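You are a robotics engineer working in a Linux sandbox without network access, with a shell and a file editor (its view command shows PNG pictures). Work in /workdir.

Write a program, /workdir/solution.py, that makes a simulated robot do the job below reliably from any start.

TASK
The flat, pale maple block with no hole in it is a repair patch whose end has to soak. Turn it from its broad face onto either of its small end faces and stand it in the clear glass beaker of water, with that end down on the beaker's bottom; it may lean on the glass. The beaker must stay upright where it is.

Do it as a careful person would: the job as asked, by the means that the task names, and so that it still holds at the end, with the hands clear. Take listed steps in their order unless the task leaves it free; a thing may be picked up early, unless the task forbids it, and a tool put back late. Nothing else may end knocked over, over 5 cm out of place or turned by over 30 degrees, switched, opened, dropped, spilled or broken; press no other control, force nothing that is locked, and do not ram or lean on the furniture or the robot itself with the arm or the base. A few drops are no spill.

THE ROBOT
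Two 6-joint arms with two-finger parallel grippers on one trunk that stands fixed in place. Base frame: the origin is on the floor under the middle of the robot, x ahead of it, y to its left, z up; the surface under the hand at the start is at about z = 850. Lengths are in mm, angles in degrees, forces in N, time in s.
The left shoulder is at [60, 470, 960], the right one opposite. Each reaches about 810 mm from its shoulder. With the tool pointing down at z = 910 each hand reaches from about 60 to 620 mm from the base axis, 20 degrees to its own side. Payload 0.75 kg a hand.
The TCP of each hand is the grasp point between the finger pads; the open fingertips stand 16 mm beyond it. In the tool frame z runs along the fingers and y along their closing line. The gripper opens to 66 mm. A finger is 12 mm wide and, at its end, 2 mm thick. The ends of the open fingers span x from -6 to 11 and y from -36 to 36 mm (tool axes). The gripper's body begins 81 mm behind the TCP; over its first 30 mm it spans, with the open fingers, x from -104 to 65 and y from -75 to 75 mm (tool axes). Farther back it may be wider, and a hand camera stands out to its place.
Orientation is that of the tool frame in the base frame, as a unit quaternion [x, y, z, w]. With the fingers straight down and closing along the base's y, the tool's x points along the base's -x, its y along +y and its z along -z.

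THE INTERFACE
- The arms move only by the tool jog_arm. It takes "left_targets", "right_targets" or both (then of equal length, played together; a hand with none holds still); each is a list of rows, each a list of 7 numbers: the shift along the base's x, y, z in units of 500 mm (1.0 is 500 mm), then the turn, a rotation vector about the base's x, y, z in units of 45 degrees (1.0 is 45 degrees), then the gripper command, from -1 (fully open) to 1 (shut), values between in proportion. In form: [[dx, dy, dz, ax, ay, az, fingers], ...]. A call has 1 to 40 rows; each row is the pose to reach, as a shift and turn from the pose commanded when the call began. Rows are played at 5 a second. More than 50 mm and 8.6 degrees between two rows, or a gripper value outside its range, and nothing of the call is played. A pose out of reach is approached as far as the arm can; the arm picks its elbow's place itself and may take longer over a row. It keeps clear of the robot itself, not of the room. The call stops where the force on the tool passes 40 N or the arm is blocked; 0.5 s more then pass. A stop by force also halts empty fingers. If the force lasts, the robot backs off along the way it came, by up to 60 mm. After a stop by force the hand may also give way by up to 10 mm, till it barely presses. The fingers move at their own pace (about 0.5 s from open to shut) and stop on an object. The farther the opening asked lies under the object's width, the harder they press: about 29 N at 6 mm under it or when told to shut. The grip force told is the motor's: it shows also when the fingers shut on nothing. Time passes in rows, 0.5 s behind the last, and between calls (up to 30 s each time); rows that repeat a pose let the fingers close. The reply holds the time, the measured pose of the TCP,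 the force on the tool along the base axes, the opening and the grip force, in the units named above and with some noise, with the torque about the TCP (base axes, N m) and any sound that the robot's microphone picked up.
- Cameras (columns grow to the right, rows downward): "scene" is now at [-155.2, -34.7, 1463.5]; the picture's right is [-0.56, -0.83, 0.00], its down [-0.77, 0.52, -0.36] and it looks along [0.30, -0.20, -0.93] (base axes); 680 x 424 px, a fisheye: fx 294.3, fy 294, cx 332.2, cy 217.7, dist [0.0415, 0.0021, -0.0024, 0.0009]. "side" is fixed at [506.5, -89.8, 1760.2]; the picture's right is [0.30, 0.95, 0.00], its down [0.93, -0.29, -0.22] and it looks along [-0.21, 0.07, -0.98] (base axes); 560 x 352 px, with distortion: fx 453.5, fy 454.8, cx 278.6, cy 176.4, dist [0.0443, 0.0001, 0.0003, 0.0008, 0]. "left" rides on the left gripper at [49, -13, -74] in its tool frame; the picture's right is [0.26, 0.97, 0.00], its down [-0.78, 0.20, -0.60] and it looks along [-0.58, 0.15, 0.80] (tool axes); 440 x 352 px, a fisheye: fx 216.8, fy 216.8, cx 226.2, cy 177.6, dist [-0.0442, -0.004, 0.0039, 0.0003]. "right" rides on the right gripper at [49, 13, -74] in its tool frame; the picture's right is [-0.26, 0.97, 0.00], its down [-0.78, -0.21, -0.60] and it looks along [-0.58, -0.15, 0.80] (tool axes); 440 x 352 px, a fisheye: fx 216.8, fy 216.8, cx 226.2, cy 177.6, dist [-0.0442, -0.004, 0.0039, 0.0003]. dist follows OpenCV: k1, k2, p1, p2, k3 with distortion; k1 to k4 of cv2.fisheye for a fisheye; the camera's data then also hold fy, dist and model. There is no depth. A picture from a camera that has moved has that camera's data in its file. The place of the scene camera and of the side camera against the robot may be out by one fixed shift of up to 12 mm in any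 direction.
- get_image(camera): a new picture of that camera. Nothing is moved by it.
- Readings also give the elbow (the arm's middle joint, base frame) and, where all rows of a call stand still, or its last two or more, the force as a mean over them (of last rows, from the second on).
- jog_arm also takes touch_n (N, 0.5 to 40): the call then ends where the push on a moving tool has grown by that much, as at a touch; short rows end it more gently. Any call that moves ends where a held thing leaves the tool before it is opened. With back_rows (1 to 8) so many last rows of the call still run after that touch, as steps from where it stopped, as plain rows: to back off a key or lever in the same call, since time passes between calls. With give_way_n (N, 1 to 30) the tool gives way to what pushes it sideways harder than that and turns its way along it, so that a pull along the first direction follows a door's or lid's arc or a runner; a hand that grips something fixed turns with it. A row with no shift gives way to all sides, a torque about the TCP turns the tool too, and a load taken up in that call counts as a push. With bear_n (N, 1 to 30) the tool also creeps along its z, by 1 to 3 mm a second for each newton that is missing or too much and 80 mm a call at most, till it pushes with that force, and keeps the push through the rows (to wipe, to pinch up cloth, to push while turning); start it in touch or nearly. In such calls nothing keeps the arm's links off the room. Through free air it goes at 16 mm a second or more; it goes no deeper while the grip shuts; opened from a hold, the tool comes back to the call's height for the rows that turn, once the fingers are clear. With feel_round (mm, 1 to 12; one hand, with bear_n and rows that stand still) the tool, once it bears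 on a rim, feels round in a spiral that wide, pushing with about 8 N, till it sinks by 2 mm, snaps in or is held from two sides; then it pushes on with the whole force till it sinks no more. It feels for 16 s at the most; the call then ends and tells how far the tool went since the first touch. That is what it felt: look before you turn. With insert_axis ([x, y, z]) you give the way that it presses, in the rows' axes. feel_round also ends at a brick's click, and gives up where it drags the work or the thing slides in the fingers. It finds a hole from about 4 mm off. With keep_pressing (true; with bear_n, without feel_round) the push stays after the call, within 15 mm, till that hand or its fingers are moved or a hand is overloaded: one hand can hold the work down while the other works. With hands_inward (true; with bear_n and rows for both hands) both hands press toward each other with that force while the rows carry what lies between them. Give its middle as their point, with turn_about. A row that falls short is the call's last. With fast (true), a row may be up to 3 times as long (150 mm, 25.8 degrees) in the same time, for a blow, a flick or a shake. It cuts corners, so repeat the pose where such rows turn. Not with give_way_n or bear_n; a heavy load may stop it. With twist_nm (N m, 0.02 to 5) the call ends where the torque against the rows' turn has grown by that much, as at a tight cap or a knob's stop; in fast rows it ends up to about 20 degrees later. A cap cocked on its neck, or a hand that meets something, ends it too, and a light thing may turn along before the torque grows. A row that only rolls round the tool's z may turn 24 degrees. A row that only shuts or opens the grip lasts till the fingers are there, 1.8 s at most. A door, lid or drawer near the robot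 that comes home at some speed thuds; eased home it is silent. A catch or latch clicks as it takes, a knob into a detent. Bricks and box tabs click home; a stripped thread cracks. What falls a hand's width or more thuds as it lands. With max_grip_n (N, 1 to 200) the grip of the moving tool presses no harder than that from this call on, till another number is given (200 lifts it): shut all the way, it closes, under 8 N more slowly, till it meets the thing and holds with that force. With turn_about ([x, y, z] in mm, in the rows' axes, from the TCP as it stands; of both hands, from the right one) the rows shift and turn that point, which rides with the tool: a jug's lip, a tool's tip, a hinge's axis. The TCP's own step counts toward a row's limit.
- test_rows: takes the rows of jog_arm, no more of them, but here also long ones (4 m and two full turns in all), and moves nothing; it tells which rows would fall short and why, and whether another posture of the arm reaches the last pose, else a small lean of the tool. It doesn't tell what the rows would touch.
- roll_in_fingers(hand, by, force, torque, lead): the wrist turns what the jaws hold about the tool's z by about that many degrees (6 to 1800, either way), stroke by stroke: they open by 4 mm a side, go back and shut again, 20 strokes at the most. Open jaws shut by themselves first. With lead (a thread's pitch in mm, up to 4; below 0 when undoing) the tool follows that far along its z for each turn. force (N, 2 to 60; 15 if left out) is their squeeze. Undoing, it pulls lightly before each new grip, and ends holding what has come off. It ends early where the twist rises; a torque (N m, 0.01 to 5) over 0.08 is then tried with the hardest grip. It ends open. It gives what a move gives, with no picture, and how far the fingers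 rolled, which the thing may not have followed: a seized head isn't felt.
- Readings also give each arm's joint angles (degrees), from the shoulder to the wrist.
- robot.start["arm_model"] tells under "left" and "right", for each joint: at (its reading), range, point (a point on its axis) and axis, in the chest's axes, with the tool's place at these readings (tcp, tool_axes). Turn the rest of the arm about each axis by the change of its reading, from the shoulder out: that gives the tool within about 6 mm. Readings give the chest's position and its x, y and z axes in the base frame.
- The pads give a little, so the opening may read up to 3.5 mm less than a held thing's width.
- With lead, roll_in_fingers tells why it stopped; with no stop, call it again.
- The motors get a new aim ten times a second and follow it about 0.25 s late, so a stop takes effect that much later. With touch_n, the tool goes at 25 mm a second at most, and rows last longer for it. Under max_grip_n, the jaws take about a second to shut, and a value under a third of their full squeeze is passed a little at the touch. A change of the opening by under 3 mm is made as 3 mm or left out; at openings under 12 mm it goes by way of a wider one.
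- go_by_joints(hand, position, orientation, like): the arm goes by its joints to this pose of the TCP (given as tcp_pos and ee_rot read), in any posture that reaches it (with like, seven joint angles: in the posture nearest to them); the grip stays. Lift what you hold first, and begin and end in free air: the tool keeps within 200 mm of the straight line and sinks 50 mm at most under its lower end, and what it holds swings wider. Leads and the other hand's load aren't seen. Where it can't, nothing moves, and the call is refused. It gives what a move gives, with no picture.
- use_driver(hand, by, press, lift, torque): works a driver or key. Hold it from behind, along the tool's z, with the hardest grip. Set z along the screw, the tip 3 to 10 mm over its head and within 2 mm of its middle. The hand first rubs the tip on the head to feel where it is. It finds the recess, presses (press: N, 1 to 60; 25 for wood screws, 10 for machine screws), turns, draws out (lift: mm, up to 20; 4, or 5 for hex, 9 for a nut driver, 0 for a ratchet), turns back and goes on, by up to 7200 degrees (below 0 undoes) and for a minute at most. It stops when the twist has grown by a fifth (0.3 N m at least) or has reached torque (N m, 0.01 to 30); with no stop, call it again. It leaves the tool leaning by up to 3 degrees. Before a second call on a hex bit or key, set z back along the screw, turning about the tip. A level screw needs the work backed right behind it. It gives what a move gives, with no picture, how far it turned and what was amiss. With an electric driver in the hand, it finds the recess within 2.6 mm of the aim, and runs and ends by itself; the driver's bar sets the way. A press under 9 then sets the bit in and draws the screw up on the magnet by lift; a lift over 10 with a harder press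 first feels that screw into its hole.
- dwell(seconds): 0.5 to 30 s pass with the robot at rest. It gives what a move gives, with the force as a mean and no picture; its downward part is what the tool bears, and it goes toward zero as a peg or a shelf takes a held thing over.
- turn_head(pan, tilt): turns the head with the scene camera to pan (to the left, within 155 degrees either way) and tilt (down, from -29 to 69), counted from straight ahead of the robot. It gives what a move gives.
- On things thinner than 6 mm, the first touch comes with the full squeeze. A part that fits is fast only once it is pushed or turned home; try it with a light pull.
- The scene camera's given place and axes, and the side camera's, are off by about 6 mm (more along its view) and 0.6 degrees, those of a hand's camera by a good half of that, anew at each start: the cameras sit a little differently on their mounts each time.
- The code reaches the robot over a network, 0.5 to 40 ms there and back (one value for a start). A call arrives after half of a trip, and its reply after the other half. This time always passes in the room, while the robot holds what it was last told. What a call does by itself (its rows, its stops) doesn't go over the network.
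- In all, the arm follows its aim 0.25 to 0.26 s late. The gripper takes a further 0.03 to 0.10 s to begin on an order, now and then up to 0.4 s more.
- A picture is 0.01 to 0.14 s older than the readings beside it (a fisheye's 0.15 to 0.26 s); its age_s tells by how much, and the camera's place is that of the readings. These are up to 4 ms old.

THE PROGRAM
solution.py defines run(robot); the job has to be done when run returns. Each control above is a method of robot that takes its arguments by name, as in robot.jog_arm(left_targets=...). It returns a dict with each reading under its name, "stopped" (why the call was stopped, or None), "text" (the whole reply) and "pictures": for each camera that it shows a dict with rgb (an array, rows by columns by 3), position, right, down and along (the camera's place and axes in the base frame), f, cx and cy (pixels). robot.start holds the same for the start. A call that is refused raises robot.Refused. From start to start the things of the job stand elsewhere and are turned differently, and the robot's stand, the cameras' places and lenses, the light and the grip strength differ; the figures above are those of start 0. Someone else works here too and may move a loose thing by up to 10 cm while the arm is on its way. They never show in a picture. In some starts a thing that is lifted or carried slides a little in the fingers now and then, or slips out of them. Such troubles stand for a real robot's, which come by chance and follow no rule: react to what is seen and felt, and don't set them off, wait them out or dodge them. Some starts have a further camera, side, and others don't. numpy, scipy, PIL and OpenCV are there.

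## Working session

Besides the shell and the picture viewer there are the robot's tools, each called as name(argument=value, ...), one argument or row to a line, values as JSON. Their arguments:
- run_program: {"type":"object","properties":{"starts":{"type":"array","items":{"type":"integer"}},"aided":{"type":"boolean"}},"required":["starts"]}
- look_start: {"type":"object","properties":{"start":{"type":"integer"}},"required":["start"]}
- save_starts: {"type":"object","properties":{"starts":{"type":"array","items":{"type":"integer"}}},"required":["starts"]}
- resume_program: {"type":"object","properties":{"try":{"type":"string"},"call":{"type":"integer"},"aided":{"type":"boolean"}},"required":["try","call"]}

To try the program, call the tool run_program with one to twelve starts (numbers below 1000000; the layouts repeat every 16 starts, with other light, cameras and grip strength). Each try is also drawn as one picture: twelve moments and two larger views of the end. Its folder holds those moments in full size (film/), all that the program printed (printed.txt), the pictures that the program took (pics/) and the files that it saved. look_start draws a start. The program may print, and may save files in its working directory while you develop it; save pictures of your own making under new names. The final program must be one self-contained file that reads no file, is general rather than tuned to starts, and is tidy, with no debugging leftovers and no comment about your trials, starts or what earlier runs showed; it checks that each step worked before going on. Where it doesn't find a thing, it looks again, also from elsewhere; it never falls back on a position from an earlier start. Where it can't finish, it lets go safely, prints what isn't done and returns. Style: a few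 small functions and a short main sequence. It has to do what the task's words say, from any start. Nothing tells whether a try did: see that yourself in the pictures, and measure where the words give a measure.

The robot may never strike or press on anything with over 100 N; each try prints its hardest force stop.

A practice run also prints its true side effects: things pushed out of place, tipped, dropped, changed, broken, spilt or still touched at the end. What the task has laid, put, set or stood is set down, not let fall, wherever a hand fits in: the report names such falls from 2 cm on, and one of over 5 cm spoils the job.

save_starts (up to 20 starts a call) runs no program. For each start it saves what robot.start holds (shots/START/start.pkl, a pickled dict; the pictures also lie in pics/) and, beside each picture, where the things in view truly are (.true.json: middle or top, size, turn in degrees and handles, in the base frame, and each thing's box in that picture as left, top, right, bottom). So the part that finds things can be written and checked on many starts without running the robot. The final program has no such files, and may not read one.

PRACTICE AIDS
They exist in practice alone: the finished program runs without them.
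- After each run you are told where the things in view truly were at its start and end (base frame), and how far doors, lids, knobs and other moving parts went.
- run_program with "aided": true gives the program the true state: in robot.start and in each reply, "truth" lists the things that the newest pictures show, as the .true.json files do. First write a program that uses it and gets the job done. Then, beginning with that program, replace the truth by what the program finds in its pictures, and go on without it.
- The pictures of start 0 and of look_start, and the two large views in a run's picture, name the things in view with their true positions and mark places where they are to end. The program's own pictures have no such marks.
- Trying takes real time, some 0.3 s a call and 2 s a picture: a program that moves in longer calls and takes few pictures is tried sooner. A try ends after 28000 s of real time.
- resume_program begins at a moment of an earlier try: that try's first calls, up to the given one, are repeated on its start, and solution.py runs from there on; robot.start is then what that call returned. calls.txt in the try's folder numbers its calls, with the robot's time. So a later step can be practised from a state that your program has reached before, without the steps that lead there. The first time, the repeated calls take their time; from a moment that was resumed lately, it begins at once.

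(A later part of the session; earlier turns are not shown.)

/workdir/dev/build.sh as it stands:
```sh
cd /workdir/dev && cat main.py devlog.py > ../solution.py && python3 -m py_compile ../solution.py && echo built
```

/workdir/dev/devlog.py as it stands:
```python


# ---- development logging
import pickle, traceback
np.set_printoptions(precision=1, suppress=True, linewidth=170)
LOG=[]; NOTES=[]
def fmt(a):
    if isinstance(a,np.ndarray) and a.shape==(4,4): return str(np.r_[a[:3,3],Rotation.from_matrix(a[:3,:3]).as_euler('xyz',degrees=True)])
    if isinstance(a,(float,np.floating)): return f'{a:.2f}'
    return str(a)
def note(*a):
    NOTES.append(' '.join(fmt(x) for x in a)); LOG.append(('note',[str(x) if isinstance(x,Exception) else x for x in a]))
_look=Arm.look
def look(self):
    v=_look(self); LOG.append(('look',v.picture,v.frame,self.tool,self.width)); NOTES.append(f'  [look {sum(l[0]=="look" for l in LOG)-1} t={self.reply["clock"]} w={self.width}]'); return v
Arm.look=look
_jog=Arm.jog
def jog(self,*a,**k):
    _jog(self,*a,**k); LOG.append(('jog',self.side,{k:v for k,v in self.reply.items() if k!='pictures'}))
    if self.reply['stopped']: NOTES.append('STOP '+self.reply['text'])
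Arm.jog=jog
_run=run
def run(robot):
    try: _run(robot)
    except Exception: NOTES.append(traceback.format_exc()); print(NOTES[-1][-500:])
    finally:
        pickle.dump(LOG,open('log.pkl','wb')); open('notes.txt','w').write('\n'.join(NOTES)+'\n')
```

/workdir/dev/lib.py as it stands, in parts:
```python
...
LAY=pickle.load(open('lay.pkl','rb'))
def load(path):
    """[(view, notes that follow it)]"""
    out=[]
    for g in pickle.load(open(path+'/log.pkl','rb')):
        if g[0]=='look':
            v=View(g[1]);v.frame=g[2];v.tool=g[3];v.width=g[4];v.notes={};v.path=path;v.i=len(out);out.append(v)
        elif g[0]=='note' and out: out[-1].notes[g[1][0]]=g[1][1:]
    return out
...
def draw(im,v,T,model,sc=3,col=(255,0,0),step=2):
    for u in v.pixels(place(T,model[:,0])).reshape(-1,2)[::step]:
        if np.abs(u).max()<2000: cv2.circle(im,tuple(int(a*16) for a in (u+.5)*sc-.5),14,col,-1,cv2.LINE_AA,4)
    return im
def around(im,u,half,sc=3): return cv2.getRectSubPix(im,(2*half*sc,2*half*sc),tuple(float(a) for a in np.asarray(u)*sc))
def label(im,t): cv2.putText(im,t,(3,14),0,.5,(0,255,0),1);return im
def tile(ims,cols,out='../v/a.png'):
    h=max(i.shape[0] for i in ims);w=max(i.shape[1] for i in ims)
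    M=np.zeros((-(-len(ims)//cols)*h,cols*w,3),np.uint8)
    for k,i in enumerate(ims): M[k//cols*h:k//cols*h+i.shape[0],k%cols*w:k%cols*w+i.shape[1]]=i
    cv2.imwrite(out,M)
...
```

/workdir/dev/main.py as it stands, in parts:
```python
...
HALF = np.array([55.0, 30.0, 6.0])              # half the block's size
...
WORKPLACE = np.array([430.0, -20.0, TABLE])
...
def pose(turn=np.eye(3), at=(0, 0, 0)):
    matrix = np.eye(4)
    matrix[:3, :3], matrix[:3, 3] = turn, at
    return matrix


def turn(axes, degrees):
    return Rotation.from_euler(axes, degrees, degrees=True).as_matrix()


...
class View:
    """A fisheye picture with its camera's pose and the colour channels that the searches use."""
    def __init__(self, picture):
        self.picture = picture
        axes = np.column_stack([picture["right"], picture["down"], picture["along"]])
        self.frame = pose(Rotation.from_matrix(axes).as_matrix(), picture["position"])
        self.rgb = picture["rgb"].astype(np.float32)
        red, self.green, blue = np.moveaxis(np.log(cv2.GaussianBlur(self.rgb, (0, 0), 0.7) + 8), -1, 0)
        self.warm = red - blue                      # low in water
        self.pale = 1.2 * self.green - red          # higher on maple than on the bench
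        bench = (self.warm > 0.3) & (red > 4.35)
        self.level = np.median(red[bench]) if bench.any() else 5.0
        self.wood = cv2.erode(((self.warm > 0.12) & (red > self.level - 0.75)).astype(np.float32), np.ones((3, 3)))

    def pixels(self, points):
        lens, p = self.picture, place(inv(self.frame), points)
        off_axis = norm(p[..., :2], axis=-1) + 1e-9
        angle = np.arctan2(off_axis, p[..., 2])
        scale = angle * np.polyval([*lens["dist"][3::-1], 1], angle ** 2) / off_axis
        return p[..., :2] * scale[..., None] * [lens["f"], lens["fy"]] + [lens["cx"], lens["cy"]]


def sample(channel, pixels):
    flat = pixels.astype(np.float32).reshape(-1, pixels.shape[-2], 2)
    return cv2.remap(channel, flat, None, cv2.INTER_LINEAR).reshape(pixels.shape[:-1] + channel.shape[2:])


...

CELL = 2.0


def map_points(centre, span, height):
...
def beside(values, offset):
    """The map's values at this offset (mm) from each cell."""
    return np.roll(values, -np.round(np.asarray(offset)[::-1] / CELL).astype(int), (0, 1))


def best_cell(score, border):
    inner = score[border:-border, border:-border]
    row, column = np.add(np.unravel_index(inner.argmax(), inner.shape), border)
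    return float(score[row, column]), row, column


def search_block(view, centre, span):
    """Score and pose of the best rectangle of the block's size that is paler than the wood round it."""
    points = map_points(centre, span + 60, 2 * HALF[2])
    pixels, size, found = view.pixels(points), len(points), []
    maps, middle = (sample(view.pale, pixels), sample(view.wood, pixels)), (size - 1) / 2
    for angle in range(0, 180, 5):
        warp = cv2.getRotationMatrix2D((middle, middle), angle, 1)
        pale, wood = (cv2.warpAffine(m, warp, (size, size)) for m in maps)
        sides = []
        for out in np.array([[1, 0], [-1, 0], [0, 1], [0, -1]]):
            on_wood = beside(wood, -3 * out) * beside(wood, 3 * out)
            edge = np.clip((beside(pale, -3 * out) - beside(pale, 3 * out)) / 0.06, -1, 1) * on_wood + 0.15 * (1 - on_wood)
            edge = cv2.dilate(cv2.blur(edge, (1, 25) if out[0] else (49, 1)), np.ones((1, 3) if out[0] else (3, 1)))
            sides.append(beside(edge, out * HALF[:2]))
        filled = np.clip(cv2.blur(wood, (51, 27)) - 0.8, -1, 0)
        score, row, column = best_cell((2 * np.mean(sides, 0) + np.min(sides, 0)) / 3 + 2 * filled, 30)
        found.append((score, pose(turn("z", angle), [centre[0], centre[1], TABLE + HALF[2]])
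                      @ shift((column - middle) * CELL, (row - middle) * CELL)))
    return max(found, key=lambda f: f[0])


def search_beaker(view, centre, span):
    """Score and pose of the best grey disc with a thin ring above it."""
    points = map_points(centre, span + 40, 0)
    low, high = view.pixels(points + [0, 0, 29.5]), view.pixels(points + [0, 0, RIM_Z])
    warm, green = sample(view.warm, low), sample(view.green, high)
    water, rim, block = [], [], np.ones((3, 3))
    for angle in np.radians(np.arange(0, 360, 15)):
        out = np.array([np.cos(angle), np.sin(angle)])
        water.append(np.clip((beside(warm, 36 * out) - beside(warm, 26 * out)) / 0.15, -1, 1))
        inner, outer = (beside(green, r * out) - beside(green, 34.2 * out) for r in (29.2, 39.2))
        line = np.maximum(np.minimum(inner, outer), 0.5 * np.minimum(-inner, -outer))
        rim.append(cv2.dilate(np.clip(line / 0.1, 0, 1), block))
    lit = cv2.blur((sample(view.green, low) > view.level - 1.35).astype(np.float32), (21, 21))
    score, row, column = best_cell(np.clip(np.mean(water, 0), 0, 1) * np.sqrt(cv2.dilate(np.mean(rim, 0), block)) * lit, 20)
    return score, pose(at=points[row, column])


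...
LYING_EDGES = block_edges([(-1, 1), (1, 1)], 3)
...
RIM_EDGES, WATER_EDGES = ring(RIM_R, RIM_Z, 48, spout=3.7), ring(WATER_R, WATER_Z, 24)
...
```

save_starts(
  starts=[36,37,38,39,40,41,42,43,44,45,46,47,48,49,50,51,52,53,54,55],
)

```text
shots/36: start.pkl, pics/000_scene.true.json, pics/000_right.true.json, pics/000_left.true.json, pics/000_side.true.json
shots/37: start.pkl, pics/000_scene.true.json, pics/000_right.true.json, pics/000_left.true.json, pics/000_side.true.json
shots/38: start.pkl, pics/000_scene.true.json, pics/000_right.true.json, pics/000_left.true.json, pics/000_side.true.json
shots/39: start.pkl, pics/000_scene.true.json, pics/000_right.true.json, pics/000_left.true.json, pics/000_side.true.json
shots/40: start.pkl, pics/000_scene.true.json, pics/000_right.true.json, pics/000_left.true.json, pics/000_side.true.json
shots/41: start.pkl, pics/000_scene.true.json, pics/000_right.true.json, pics/000_left.true.json, pics/000_side.true.json
shots/42: start.pkl, pics/000_scene.true.json, pics/000_right.true.json, pics/000_left.true.json, pics/000_side.true.json
shots/43: start.pkl, pics/000_scene.true.json, pics/000_right.true.json, pics/000_left.true.json, pics/000_side.true.json
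shots/44: start.pkl, pics/000_scene.true.json, pics/000_right.true.json, pics/000_left.true.json, pics/000_side.true.json
shots/45: start.pkl, pics/000_scene.true.json, pics/000_right.true.json, pics/000_left.true.json, pics/000_side.true.json
shots/46: start.pkl, pics/000_scene.true.json, pics/000_right.true.json, pics/000_left.true.json, pics/000_side.true.json
shots/47: start.pkl, pics/000_scene.true.json, pics/000_right.true.json, pics/000_left.true.json, pics/000_side.true.json
shots/48: start.pkl, pics/000_scene.true.json, pics/000_right.true.json, pics/000_left.true.json, pics/000_side.true.json
shots/49: start.pkl, pics/000_scene.true.json, pics/000_right.true.json, pics/000_left.true.json, pics/000_side.true.json
shots/50: start.pkl, pics/000_scene.true.json, pics/000_right.true.json, pics/000_left.true.json, pics/000_side.true.json
shots/51: start.pkl, pics/000_scene.true.json, pics/000_right.true.json, pics/000_left.true.json, pics/000_side.true.json
shots/52: start.pkl, pics/000_scene.true.json, pics/000_right.true.json, pics/000_left.true.json, pics/000_side.true.json
shots/53: start.pkl, pics/000_scene.true.json, pics/000_right.true.json, pics/000_left.true.json, pics/000_side.true.json
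shots/54: start.pkl, pics/000_scene.true.json, pics/000_right.true.json, pics/000_left.true.json, pics/000_side.true.json
shots/55: start.pkl, pics/000_scene.true.json, pics/000_right.true.json, pics/000_left.true.json, pics/000_side.true.json
```

save_starts(
  starts=[56,57,58,59,60,61,62,63,64,65,66,67,68,69,70,71,72,73,74,75],
)

```text
shots/56: start.pkl, pics/000_scene.true.json, pics/000_right.true.json, pics/000_left.true.json, pics/000_side.true.json
shots/57: start.pkl, pics/000_scene.true.json, pics/000_right.true.json, pics/000_left.true.json, pics/000_side.true.json
shots/58: start.pkl, pics/000_scene.true.json, pics/000_right.true.json, pics/000_left.true.json, pics/000_side.true.json
shots/59: start.pkl, pics/000_scene.true.json, pics/000_right.true.json, pics/000_left.true.json, pics/000_side.true.json
shots/60: start.pkl, pics/000_scene.true.json, pics/000_right.true.json, pics/000_left.true.json, pics/000_side.true.json
shots/61: start.pkl, pics/000_scene.true.json, pics/000_right.true.json, pics/000_left.true.json, pics/000_side.true.json
shots/62: start.pkl, pics/000_scene.true.json, pics/000_right.true.json, pics/000_left.true.json, pics/000_side.true.json
shots/63: start.pkl, pics/000_scene.true.json, pics/000_right.true.json, pics/000_left.true.json, pics/000_side.true.json
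shots/64: start.pkl, pics/000_scene.true.json, pics/000_right.true.json, pics/000_left.true.json, pics/000_side.true.json
shots/65: start.pkl, pics/000_scene.true.json, pics/000_right.true.json, pics/000_left.true.json, pics/000_side.true.json
shots/66: start.pkl, pics/000_scene.true.json, pics/000_right.true.json, pics/000_left.true.json, pics/000_side.true.json
shots/67: start.pkl, pics/000_scene.true.json, pics/000_right.true.json, pics/000_left.true.json, pics/000_side.true.json
shots/68: start.pkl, pics/000_scene.true.json, pics/000_right.true.json, pics/000_left.true.json, pics/000_side.true.json
shots/69: start.pkl, pics/000_scene.true.json, pics/000_right.true.json, pics/000_left.true.json, pics/000_side.true.json
shots/70: start.pkl, pics/000_scene.true.json, pics/000_right.true.json, pics/000_left.true.json, pics/000_side.true.json
shots/71: start.pkl, pics/000_scene.true.json, pics/000_right.true.json, pics/000_left.true.json, pics/000_side.true.json
shots/72: start.pkl, pics/000_scene.true.json, pics/000_right.true.json, pics/000_left.true.json, pics/000_side.true.json
shots/73: start.pkl, pics/000_scene.true.json, pics/000_right.true.json, pics/000_left.true.json, pics/000_side.true.json
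shots/74: start.pkl, pics/000_scene.true.json, pics/000_right.true.json, pics/000_left.true.json, pics/000_side.true.json
shots/75: start.pkl, pics/000_scene.true.json, pics/000_right.true.json, pics/000_left.true.json, pics/000_side.true.json
```

```bash
cd /workdir/dev && cat > t16.py <<'E'
exec(open('lib.py').read())
import json
def truth(s):
    t=json.load(open(f'../shots/{s}/pics/000_scene.true.json'))
    k=[a for a in t if 'beaker' in a['name']]; b=[a for a in t if 'patch' in a['name']]
    return b[0] if b else None,k[0] if k else None
_bc=best_cell
if __name__=='__main__':
  for s in range(76):
    st=pickle.load(open(f'../shots/{s}/start.pkl','rb'));b,k=truth(s);L=LAY[s%16]
    assert np.allclose(b['centre'],L[0],atol=1.1) and np.allclose(k['centre'],L[2],atol=1.1),(s,b,k,L)
    v=View(st['pictures']['scene'])
    B=search_block(v,WORKPLACE,300);K=search_beaker(v,WORKPLACE,300)
    # best false: paint the true thing out
    v2=View(st['pictures']['scene']);u=v2.pixels(np.array(L[0]));cv2.circle(v2.wood,tuple(int(a) for a in u),22,0,-1)
    B2=search_block(v2,WORKPLACE,300)
    u=v2.pixels(np.array(L[2])-[0,0,20]);cv2.circle(v2.warm,tuple(int(a) for a in u),18,float(np.median(v2.warm[v2.wood>0])),-1)
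    K2=search_beaker(v2,WORKPLACE,300)
    eb,ek=norm(B[1][:2,3]-L[0][:2]),norm(K[1][:2,3]-L[2][:2])
    print(s,f'block {B[0]:.2f} {B2[0]:.2f} err {eb:.0f} | beaker {K[0]:.2f} {K2[0]:.2f} err {ek:.0f}','<<<' if max(eb,ek)>35 or B[0]-B2[0]<.15 or K[0]-K2[0]<.15 else '')
E
python3 t16.py
```

```text
Traceback (most recent call last):
  File "/workdir/dev/t16.py", line 10, in <module>
    st=pickle.load(open(f'../shots/{s}/start.pkl','rb'));b,k=truth(s);L=LAY[s%16]
                                                             ~~~~~^^^
  File "/workdir/dev/t16.py", line 5, in truth
    k=[a for a in t if 'beaker' in a['name']]; b=[a for a in t if 'patch' in a['name']]
                                   ~^^^^^^^^
TypeError: string indices must be integers, not 'str'
```

```bash
cd /workdir/dev && sed -i "s/^    k=\[a for a in t if 'beaker'/    t=t['things'];k=[a for a in t if 'beaker'/" t16.py && python3 t16.py
```

```text
0 block 0.99 0.61 err 7 | beaker 0.52 0.42 err 6 <<<
1 block 0.96 0.34 err 5 | beaker 0.86 0.31 err 8 
2 block 0.95 0.38 err 13 | beaker 0.46 0.33 err 12 <<<
3 block 0.75 0.42 err 12 | beaker 0.69 0.34 err 19 
4 block 0.77 0.45 err 5 | beaker 0.77 0.37 err 7 
5 block 1.00 0.41 err 1 | beaker 0.63 0.33 err 6 
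6 block 0.75 0.50 err 19 | beaker 0.79 0.44 err 14 
7 block 0.58 0.48 err 5 | beaker 0.85 0.29 err 6 <<<
8 block 0.78 0.38 err 2 | beaker 0.81 0.33 err 9 
9 block 0.93 0.42 err 8 | beaker 0.78 0.56 err 2 
10 block 0.94 0.46 err 11 | beaker 0.75 0.59 err 16 
11 block 0.91 0.43 err 6 | beaker 0.77 0.27 err 7 
12 block 0.96 0.44 err 15 | beaker 0.57 0.43 err 20 <<<
13 block 0.96 0.53 err 17 | beaker 0.85 0.48 err 14 
14 block 0.70 0.45 err 2 | beaker 0.85 0.25 err 2 
15 block 1.00 0.57 err 27 | beaker 0.80 0.32 err 20 
16 block 0.96 0.56 err 7 | beaker 0.65 0.27 err 10 
17 block 0.87 0.34 err 25 | beaker 0.85 0.31 err 26 
18 block 0.96 0.39 err 18 | beaker 0.42 0.28 err 19 <<<
19 block 0.78 0.42 err 6 | beaker 0.62 0.37 err 8 
20 block 0.84 0.44 err 12 | beaker 0.85 0.32 err 8 
21 block 1.00 0.32 err 11 | beaker 0.61 0.34 err 17 
22 block 0.68 0.46 err 25 | beaker 0.87 0.53 err 19 
23 block 0.69 0.41 err 13 | beaker 0.85 0.27 err 6 
24 block 0.77 0.48 err 22 | beaker 0.70 0.39 err 17 
25 block 0.95 0.43 err 11 | beaker 0.72 0.46 err 4 
26 block 0.94 0.37 err 14 | beaker 0.81 0.57 err 14 
27 block 0.92 0.48 err 28 | beaker 0.80 0.37 err 19 
28 block 0.96 0.43 err 8 | beaker 0.51 0.51 err 331 <<<
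29 block 0.95 0.64 err 9 | beaker 0.82 0.58 err 9 
30 block 0.71 0.41 err 18 | beaker 0.86 0.33 err 17 
31 block 1.00 0.49 err 9 | beaker 0.80 0.30 err 10 
32 block 0.95 0.57 err 23 | beaker 0.67 0.50 err 16 
33 block 0.93 0.33 err 7 | beaker 0.85 0.30 err 9 
34 block 0.93 0.39 err 12 | beaker 0.41 0.31 err 17 <<<
35 block 0.74 0.36 err 15 | beaker 0.63 0.36 err 13 
36 block 0.77 0.39 err 3 | beaker 0.86 0.32 err 5 
37 block 1.00 0.48 err 10 | beaker 0.67 0.37 err 4 
38 block 0.74 0.63 err 19 | beaker 0.80 0.42 err 14 <<<
39 block 0.64 0.49 err 14 | beaker 0.85 0.25 err 8 <<<
40 block 0.84 0.40 err 2 | beaker 0.74 0.33 err 1 
41 block 0.96 0.49 err 8 | beaker 0.71 0.31 err 9 
42 block 0.95 0.41 err 22 | beaker 0.80 0.46 err 16 
43 block 0.93 0.40 err 20 | beaker 0.80 0.30 err 22 
44 block 0.93 0.51 err 13 | beaker 0.52 0.49 err 15 <<<
45 block 0.98 0.57 err 4 | beaker 0.87 0.49 err 6 
46 block 0.74 0.40 err 22 | beaker 0.74 0.36 err 26 
47 block 1.00 0.33 err 8 | beaker 0.86 0.34 err 20 
48 block 0.95 0.58 err 9 | beaker 0.56 0.46 err 10 <<<
49 block 0.93 0.36 err 16 | beaker 0.80 0.37 err 12 
50 block 0.95 0.34 err 19 | beaker 0.48 0.30 err 19 
51 block 0.75 0.40 err 15 | beaker 0.65 0.29 err 13 
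52 block 0.74 0.40 err 10 | beaker 0.88 0.30 err 11 
53 block 0.98 0.40 err 4 | beaker 0.67 0.27 err 3 
54 block 0.72 0.44 err 24 | beaker 0.85 0.53 err 21 
55 block 0.61 0.61 err 509 | beaker 0.88 0.32 err 6 <<<
56 block 0.83 0.39 err 4 | beaker 0.70 0.32 err 3 
57 block 0.94 0.42 err 15 | beaker 0.73 0.56 err 18 
58 block 0.96 0.47 err 16 | beaker 0.72 0.24 err 14 
59 block 0.85 0.46 err 12 | beaker 0.83 0.32 err 13 
60 block 0.98 0.50 err 17 | beaker 0.53 0.44 err 16 <<<
61 block 0.97 0.56 err 12 | beaker 0.84 0.51 err 18 
62 block 0.74 0.35 err 7 | beaker 0.83 0.30 err 2 
63 block 1.00 0.31 err 14 | beaker 0.80 0.30 err 8 
64 block 0.96 0.58 err 11 | beaker 0.59 0.31 err 9 
65 block 0.96 0.44 err 3 | beaker 0.80 0.34 err 6 
66 block 0.97 0.43 err 10 | beaker 0.42 0.28 err 6 <<<
67 block 0.77 0.39 err 13 | beaker 0.65 0.32 err 17 
68 block 0.73 0.44 err 5 | beaker 0.85 0.38 err 11 
69 block 1.00 0.35 err 11 | beaker 0.59 0.33 err 13 
70 block 0.73 0.55 err 11 | beaker 0.88 0.46 err 7 
71 block 0.67 0.52 err 14 | beaker 0.87 0.31 err 6 
72 block 0.78 0.39 err 14 | beaker 0.80 0.32 err 14 
73 block 0.95 0.61 err 11 | beaker 0.74 0.44 err 7 
74 block 0.97 0.47 err 16 | beaker 0.76 0.51 err 16 
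75 block 0.93 0.53 err 22 | beaker 0.83 0.34 err 11 
```

```bash
cd /workdir/dev && cat > t17.py <<'E'
exec(open('t16.py').read().split('if __name__')[0])
ims=[]
for s in (55,39,38,29,0,22):
    st=pickle.load(open(f'../shots/{s}/start.pkl','rb'));L=LAY[s%16];v=View(st['pictures']['scene'])
    v2=View(st['pictures']['scene']);u=v2.pixels(np.array(L[0]));cv2.circle(v2.wood,tuple(int(a) for a in u),22,0,-1)
    B2=search_block(v2,WORKPLACE,300)
    pl=cv2.resize(cv2.cvtColor(np.clip((v.pale-np.median(v.pale[v.wood>0]))*900+110,0,255).astype(np.uint8),8),None,fx=4,fy=4)
    ims+=[label(around(big(v,4),u,38,4),f'{s} true'),around(pl,u,38,4),label(around(draw(big(v,4),v,B2[1],LYING_EDGES,4,step=8),v.pixels(B2[1][:3,3]),38,4),f'{B2[0]:.2f} {B2[1][:2,3]}')]
for s in (28,34,48,10,9,44):
    st=pickle.load(open(f'../shots/{s}/start.pkl','rb'));L=LAY[s%16];v=View(st['pictures']['scene'])
    v2=View(st['pictures']['scene']);u=v2.pixels(np.array(L[2])-[0,0,20]);cv2.circle(v2.warm,tuple(int(a) for a in u),18,float(np.median(v2.warm[v2.wood>0])),-1)
    K2=search_beaker(v2,WORKPLACE,300)
    pl=cv2.resize(cv2.cvtColor(np.clip(v.warm*255,0,255).astype(np.uint8),8),None,fx=4,fy=4)
    ims+=[label(around(big(v,4),u,38,4),f'{s} true'),around(pl,u,38,4),label(around(draw(big(v,4),v,K2[1],np.r_[RIM_EDGES,WATER_EDGES],4,step=8),v.pixels(K2[1][:3,3]+[0,0,30]),38,4),f'{K2[0]:.2f} {K2[1][:2,3]}')]
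tile(ims,6)
E
python3 t17.py
```

```text
(no output)
```

View /workdir/v/a.png

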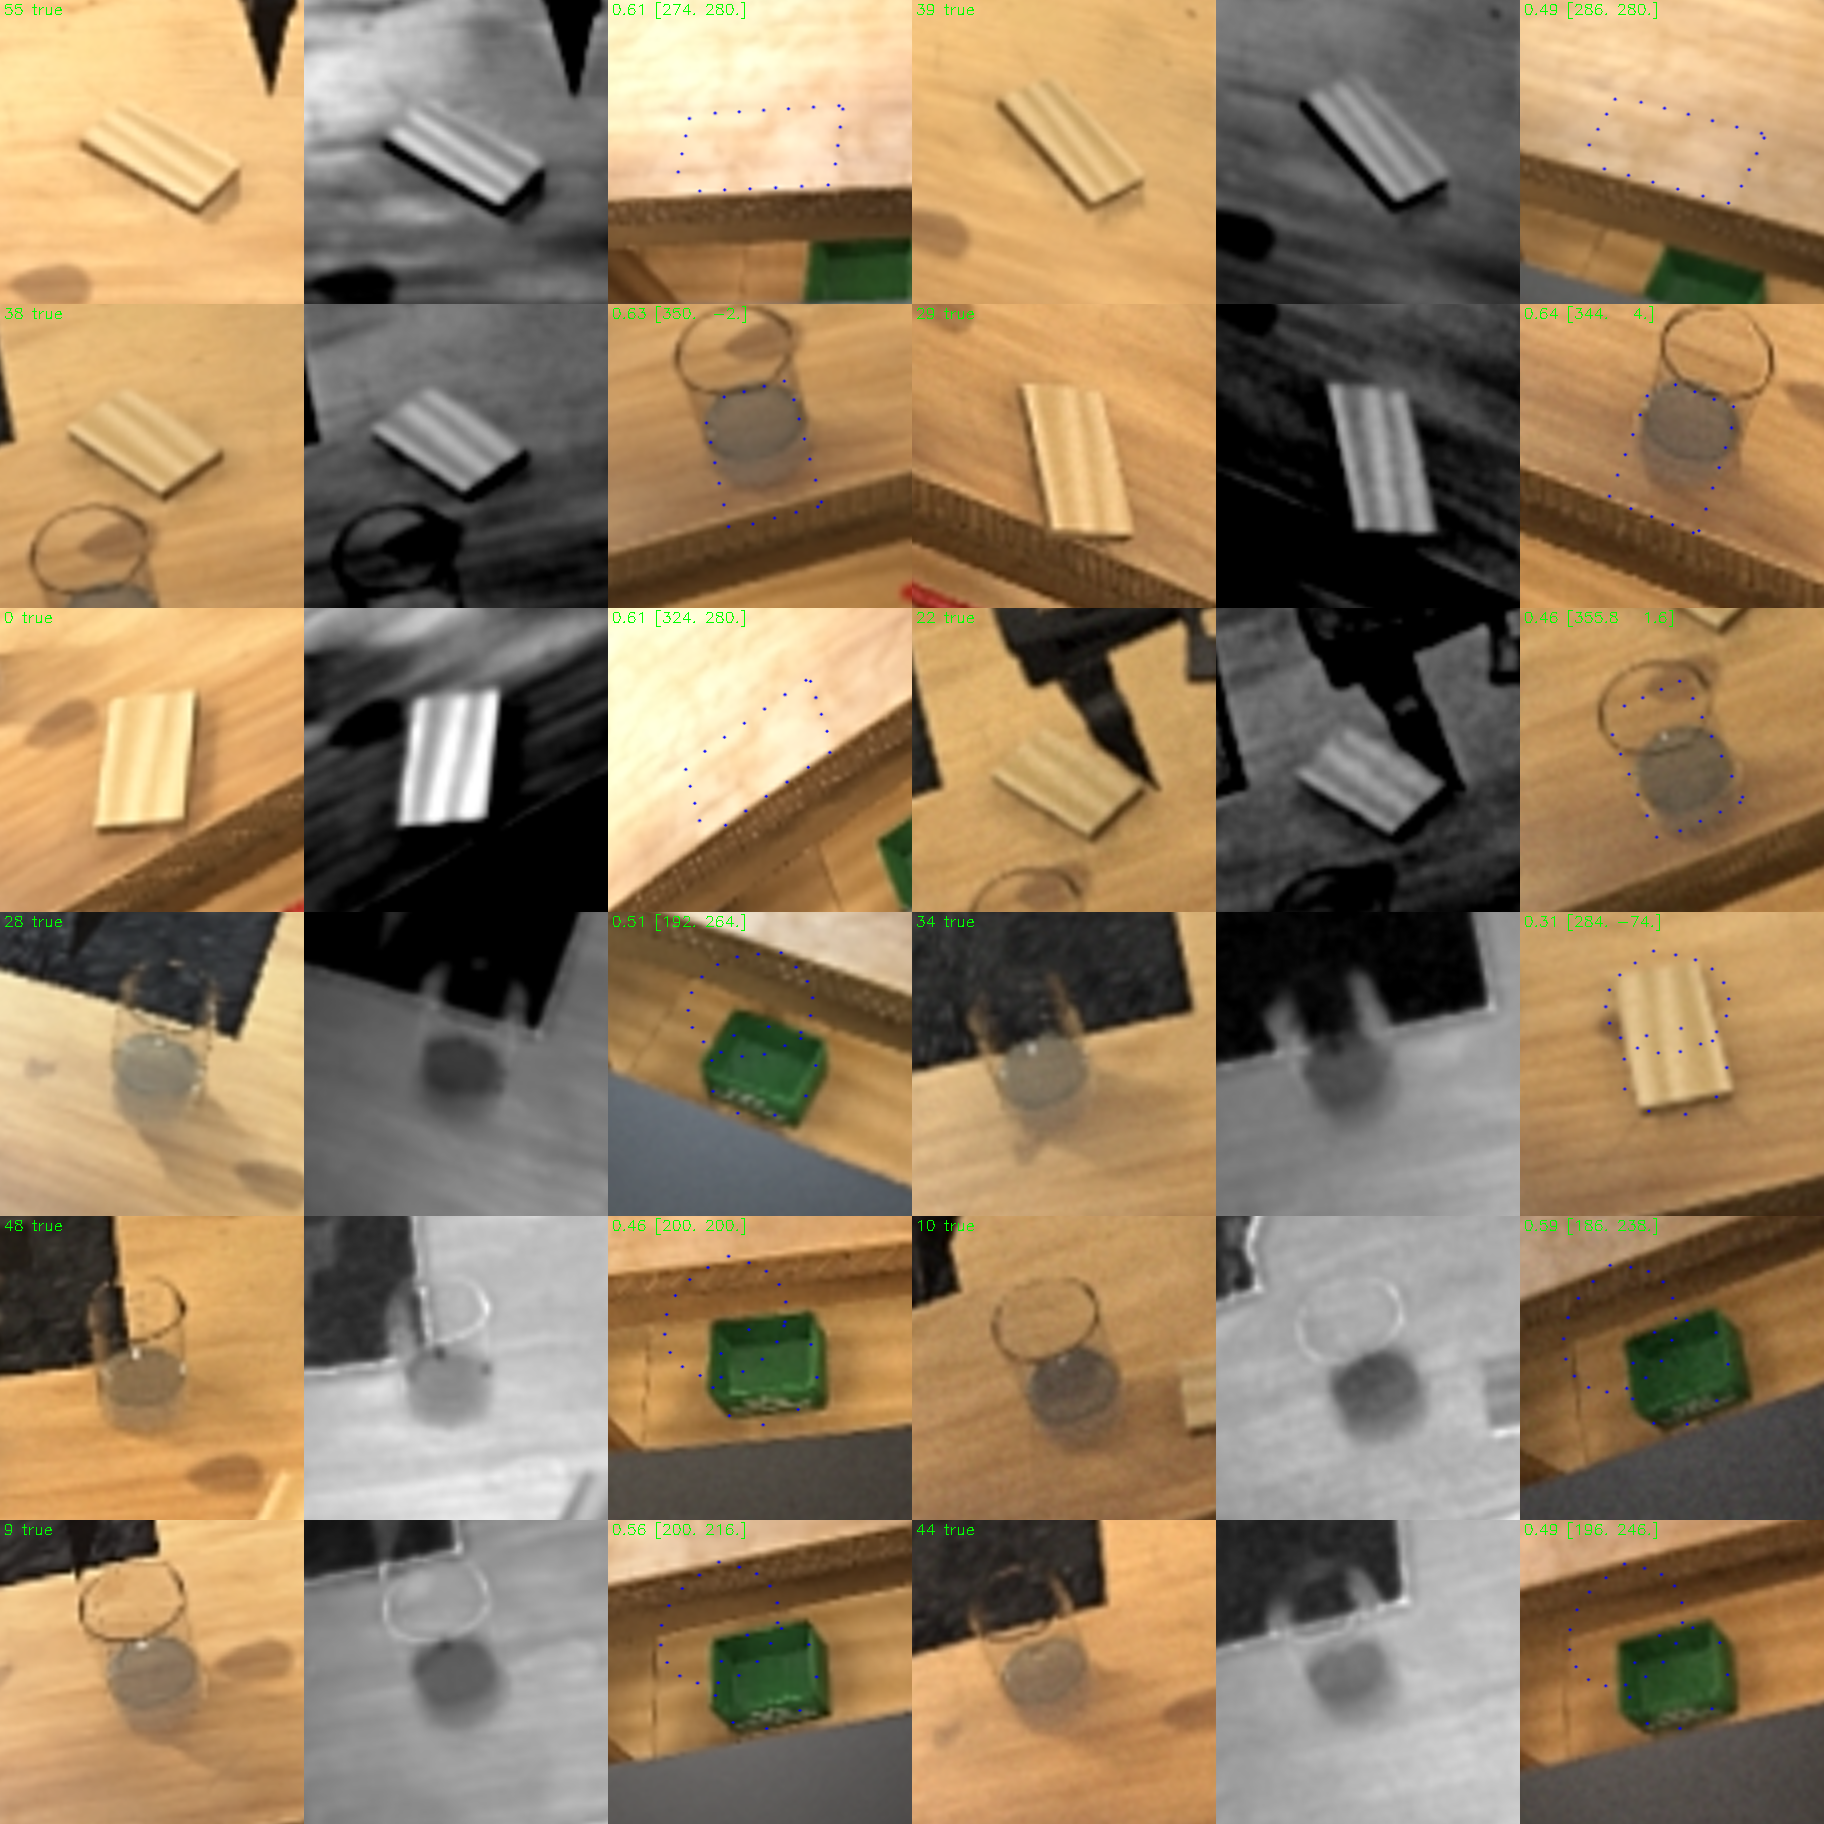

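```bash
cd /workdir/dev && cat > t18.py <<'E'
exec(open('t16.py').read().split('if __name__')[0])
ims=[]
def chans(v):
    R,G,B=np.moveaxis(cv2.GaussianBlur(v.rgb,(0,0),.7),-1,0)
    hue=(G-B+6)/np.maximum(R-B+12,12)
    return [v.pale*900,hue*900,(v.pale+hue)*450]
items=[]
for s in (55,39,38,22,7,14):
    st=pickle.load(open(f'../shots/{s}/start.pkl','rb'));v=View(st['pictures']['scene']);items.append((v,v.pixels(np.array(LAY[s%16][0])),38,4))
for p,i in(('009_start7',1),('009_start7',4),('009_start6',1),('009_start6',5),('009_start8',1),('009_start12',2)):
    v=load('../runs/'+p)[i];items.append((v,(225,110 if i<3 else 150),101,1.5))
for v,u,h,sc in items:
    cr=lambda im:cv2.resize(cv2.getRectSubPix(im,(2*h,2*h),tuple(float(a) for a in u)),(304,304),interpolation=cv2.INTER_CUBIC)
    ims.append(cr(v.picture['rgb'][...,::-1].copy()))
    for c in chans(v)[:2]:
        m=np.median(cr(c.astype(np.float32)));ims.append(cr(cv2.cvtColor(np.clip(c-m+110,0,255).astype(np.uint8),8)))
tile(ims,6)
E
python3 t18.py
```

```text
(no output)
```

View /workdir/v/a.png

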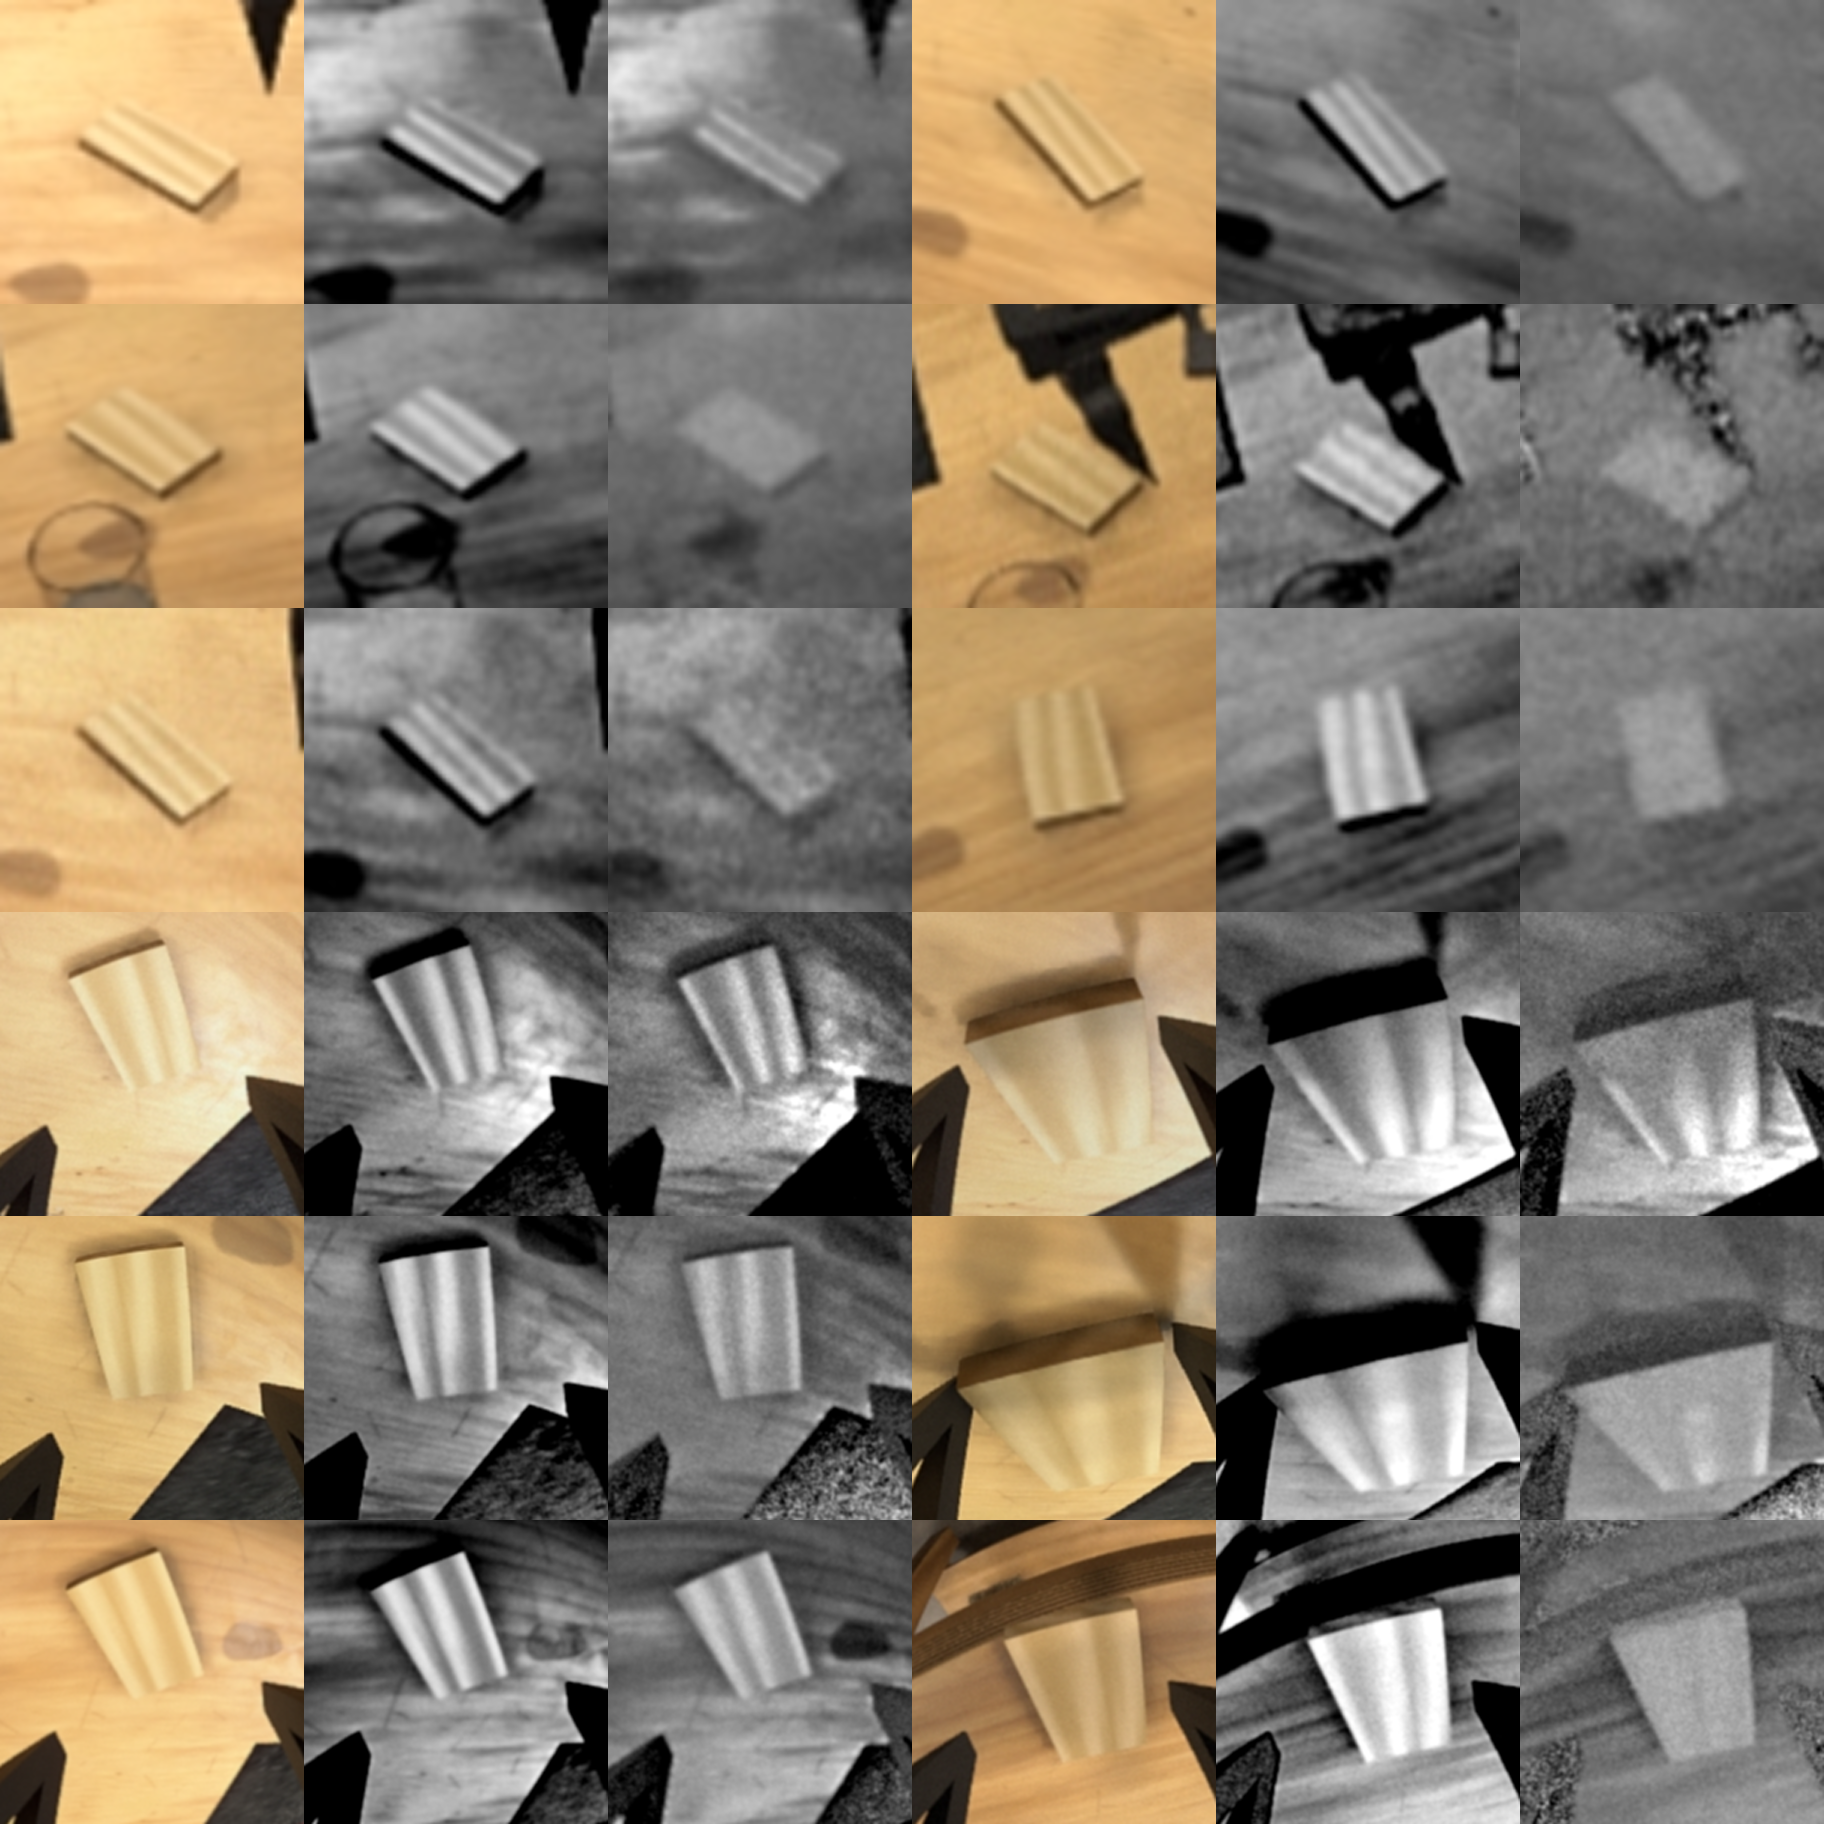

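```bash
cd /workdir/dev && python3 - <<'E'
s=open('main.py').read()
a=s.index('        red, self.green, blue = np.moveaxis'); b=s.index('    def pixels(self')
s=s[:a]+'''        red, self.green, blue = np.moveaxis(np.log(cv2.GaussianBlur(self.rgb, (0, 0), 0.7) + 8), -1, 0)
        self.warm = red - blue                      # low in water
        self.pale = 1.2 * self.green - red          # higher on maple than on the bench
        bench = (self.warm > 0.3) & (red > 4.35)
        bench_red, bench_warm = (np.median(c[bench]) if bench.any() else 0 for c in (red, self.warm))
        self.lit = ((red > bench_red - 1.1) & (self.green < red + 0.1)).astype(np.float32)
        self.wood = cv2.erode(((self.warm > 0.12) & (red > bench_red - 0.75)).astype(np.float32), np.ones((3, 3)))
        self.maple = self.wood * (self.warm > MW * bench_warm) * (red > bench_red - MR)

'''+s[b:]
s=s.replace('CELL = 2.0','CELL = 2.0\nMW,MR,DK,MINW=0.5,0.4,0.7,1.\n')
a=s.index('    maps, middle = (sample(view.pale'); b=s.index('        found.append((score, pose(turn("z", angle)')
s=s[:a]+'''    maps, middle = [sample(c, pixels) for c in (view.pale, view.wood, view.maple)], (size - 1) / 2
    for angle in range(0, 180, 5):
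        warp = cv2.getRotationMatrix2D((middle, middle), angle, 1)
        pale, wood, maple = (cv2.warpAffine(m, warp, (size, size)) for m in maps)
        sides = []
        for out in np.array([[1, 0], [-1, 0], [0, 1], [0, -1]]):
            step = np.clip((beside(pale, -3 * out) - beside(pale, 3 * out)) / 0.06, -1, 1)
            edge = 0.15 + beside(wood, -5 * out) * (DK - 0.15 + beside(wood, 3 * out) * (step - DK))
            edge = cv2.dilate(cv2.blur(edge, (1, 25) if out[0] else (49, 1)), np.ones((1, 3) if out[0] else (3, 1)))
            sides.append(beside(edge, out * HALF[:2]))
        filled = np.clip(cv2.blur(maple, (51, 27)) - 0.8, -1, 0)
        score, row, column = best_cell((2 * np.mean(sides, 0) + MINW*np.min(sides, 0)) / (2+MINW) + 2 * filled, 30)
'''+s[b:]
s=s.replace('''        water.append(np.clip((beside(warm, 36 * out) - beside(warm, 26 * out)) / 0.15, -1, 1))''','''        step = np.clip((beside(warm, 36 * out) - beside(warm, 26 * out)) / 0.15, -1, 1)
        water.append(0.3 + beside(lit, 36 * out) * (step - 0.3))''')
s=s.replace("    warm, green = sample(view.warm, low), sample(view.green, high)","    warm, lit, green = sample(view.warm, low), sample(view.lit, low), sample(view.green, high)")
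s=s.replace('''    lit = cv2.blur((sample(view.green, low) > view.level - 1.35).astype(np.float32), (21, 21))
''','''    lit = cv2.blur(lit, (21, 21)) ** 2
''')
open('main.py','w').write(s)
E
sh build.sh; cat > t19.py <<'E'
exec(open('t16.py').read().split('if __name__')[0])
ST=[pickle.load(open(f'../shots/{s}/start.pkl','rb'))['pictures']['scene'] for s in range(76)]
def blocks(S):
    out=[]
    for s in S:
        L=LAY[s%16];v=View(ST[s]);B=search_block(v,WORKPLACE,300)
        u=v.pixels(np.array(L[0]));cv2.circle(v.maple,tuple(int(a) for a in u),22,0,-1);B2=search_block(v,WORKPLACE,300)
        out.append((B[0]-B2[0],s,B[0],B2[0],norm(B[1][:2,3]-L[0][:2]),*B2[1][:2,3]))
    return np.array(sorted(out))
def beakers(S):
    out=[]
    for s in S:
        L=LAY[s%16];v=View(ST[s]);B=search_beaker(v,WORKPLACE,300)
        u=v.pixels(np.array(L[2])-[0,0,20]);cv2.circle(v.lit,tuple(int(a) for a in u),18,0,-1);B2=search_beaker(v,WORKPLACE,300)
        out.append((B[0]-B2[0],s,B[0],B2[0],norm(B[1][:2,3]-L[2][:2]),*B2[1][:2,3]))
    return np.array(sorted(out))
np.set_printoptions(precision=2)
if __name__=='__main__':
  o=beakers(range(76));print(o[:8],o[:,2].min(),o[:,3].max(),o[:,4].max())
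  o=blocks(range(76));print(o[:8],o[:,2].min(),o[:,3].max(),o[:,4].max())
  S=[int(a) for a in o[:20,1]]
  for MW,MR,DK,MINW in((.6,.4,.7,1),(.5,.3,.7,1),(.5,.4,.5,1),(.5,.4,.9,1),(.5,.4,.7,.3)):
    o=blocks(S);print(MW,MR,DK,MINW,o[:6,0],o[:,2].min().round(2),o[:,3].max().round(2),o[:,4].max().round())
E
python3 t19.py
```

```text
built
[[   0.12   34.      0.42    0.31   17.03  284.    -74.  ]
 [   0.13    0.      0.55    0.42    2.83  208.   -260.  ]
 [   0.14   66.      0.41    0.27    7.07  284.    -94.  ]
 [   0.17   18.      0.45    0.28   19.03  574.   -236.  ]
 [   0.2    28.      0.51    0.31    1.41  308.    -68.  ]
 [   0.2    60.      0.53    0.33   15.81  316.    -50.  ]
 [   0.21   44.      0.52    0.31   15.3   312.    -56.  ]
 [   0.21   12.      0.57    0.36   19.65  194.   -170.  ]] 0.4138440787792206 0.44642454385757446 26.0
[[  0.1    7.     0.58   0.48   4.91 276.   280.  ]
 [  0.14  39.     0.64   0.49  14.11 286.   280.  ]
 [  0.15  71.     0.67   0.52  13.96 282.   280.  ]
 [  0.17  55.     0.59   0.41   6.45 453.78 179.15]
 [  0.2   30.     0.71   0.51  17.51 427.23  64.81]
 [  0.23  54.     0.72   0.48  24.43 524.   194.  ]
 [  0.24  14.     0.7    0.47   1.59 230.   280.  ]
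 [  0.25  23.     0.69   0.44  12.99 275.96 284.58]] 0.5845806002616882 0.6689325571060181 28.00012410150363
0.6 0.4 0.7 1 [0.11 0.18 0.24 0.26 0.26 0.28] 0.58 0.67 25.0
0.5 0.3 0.7 1 [0.1  0.14 0.15 0.17 0.23 0.24] 0.58 0.62 25.0
0.5 0.4 0.5 1 [0.1  0.14 0.15 0.19 0.22 0.24] 0.58 0.59 25.0
0.5 0.4 0.9 1 [0.07 0.14 0.15 0.15 0.17 0.18] 0.58 0.72 27.0
0.5 0.4 0.7 0.3 [0.09 0.12 0.12 0.17 0.23 0.25] 0.65 0.69 25.0
```

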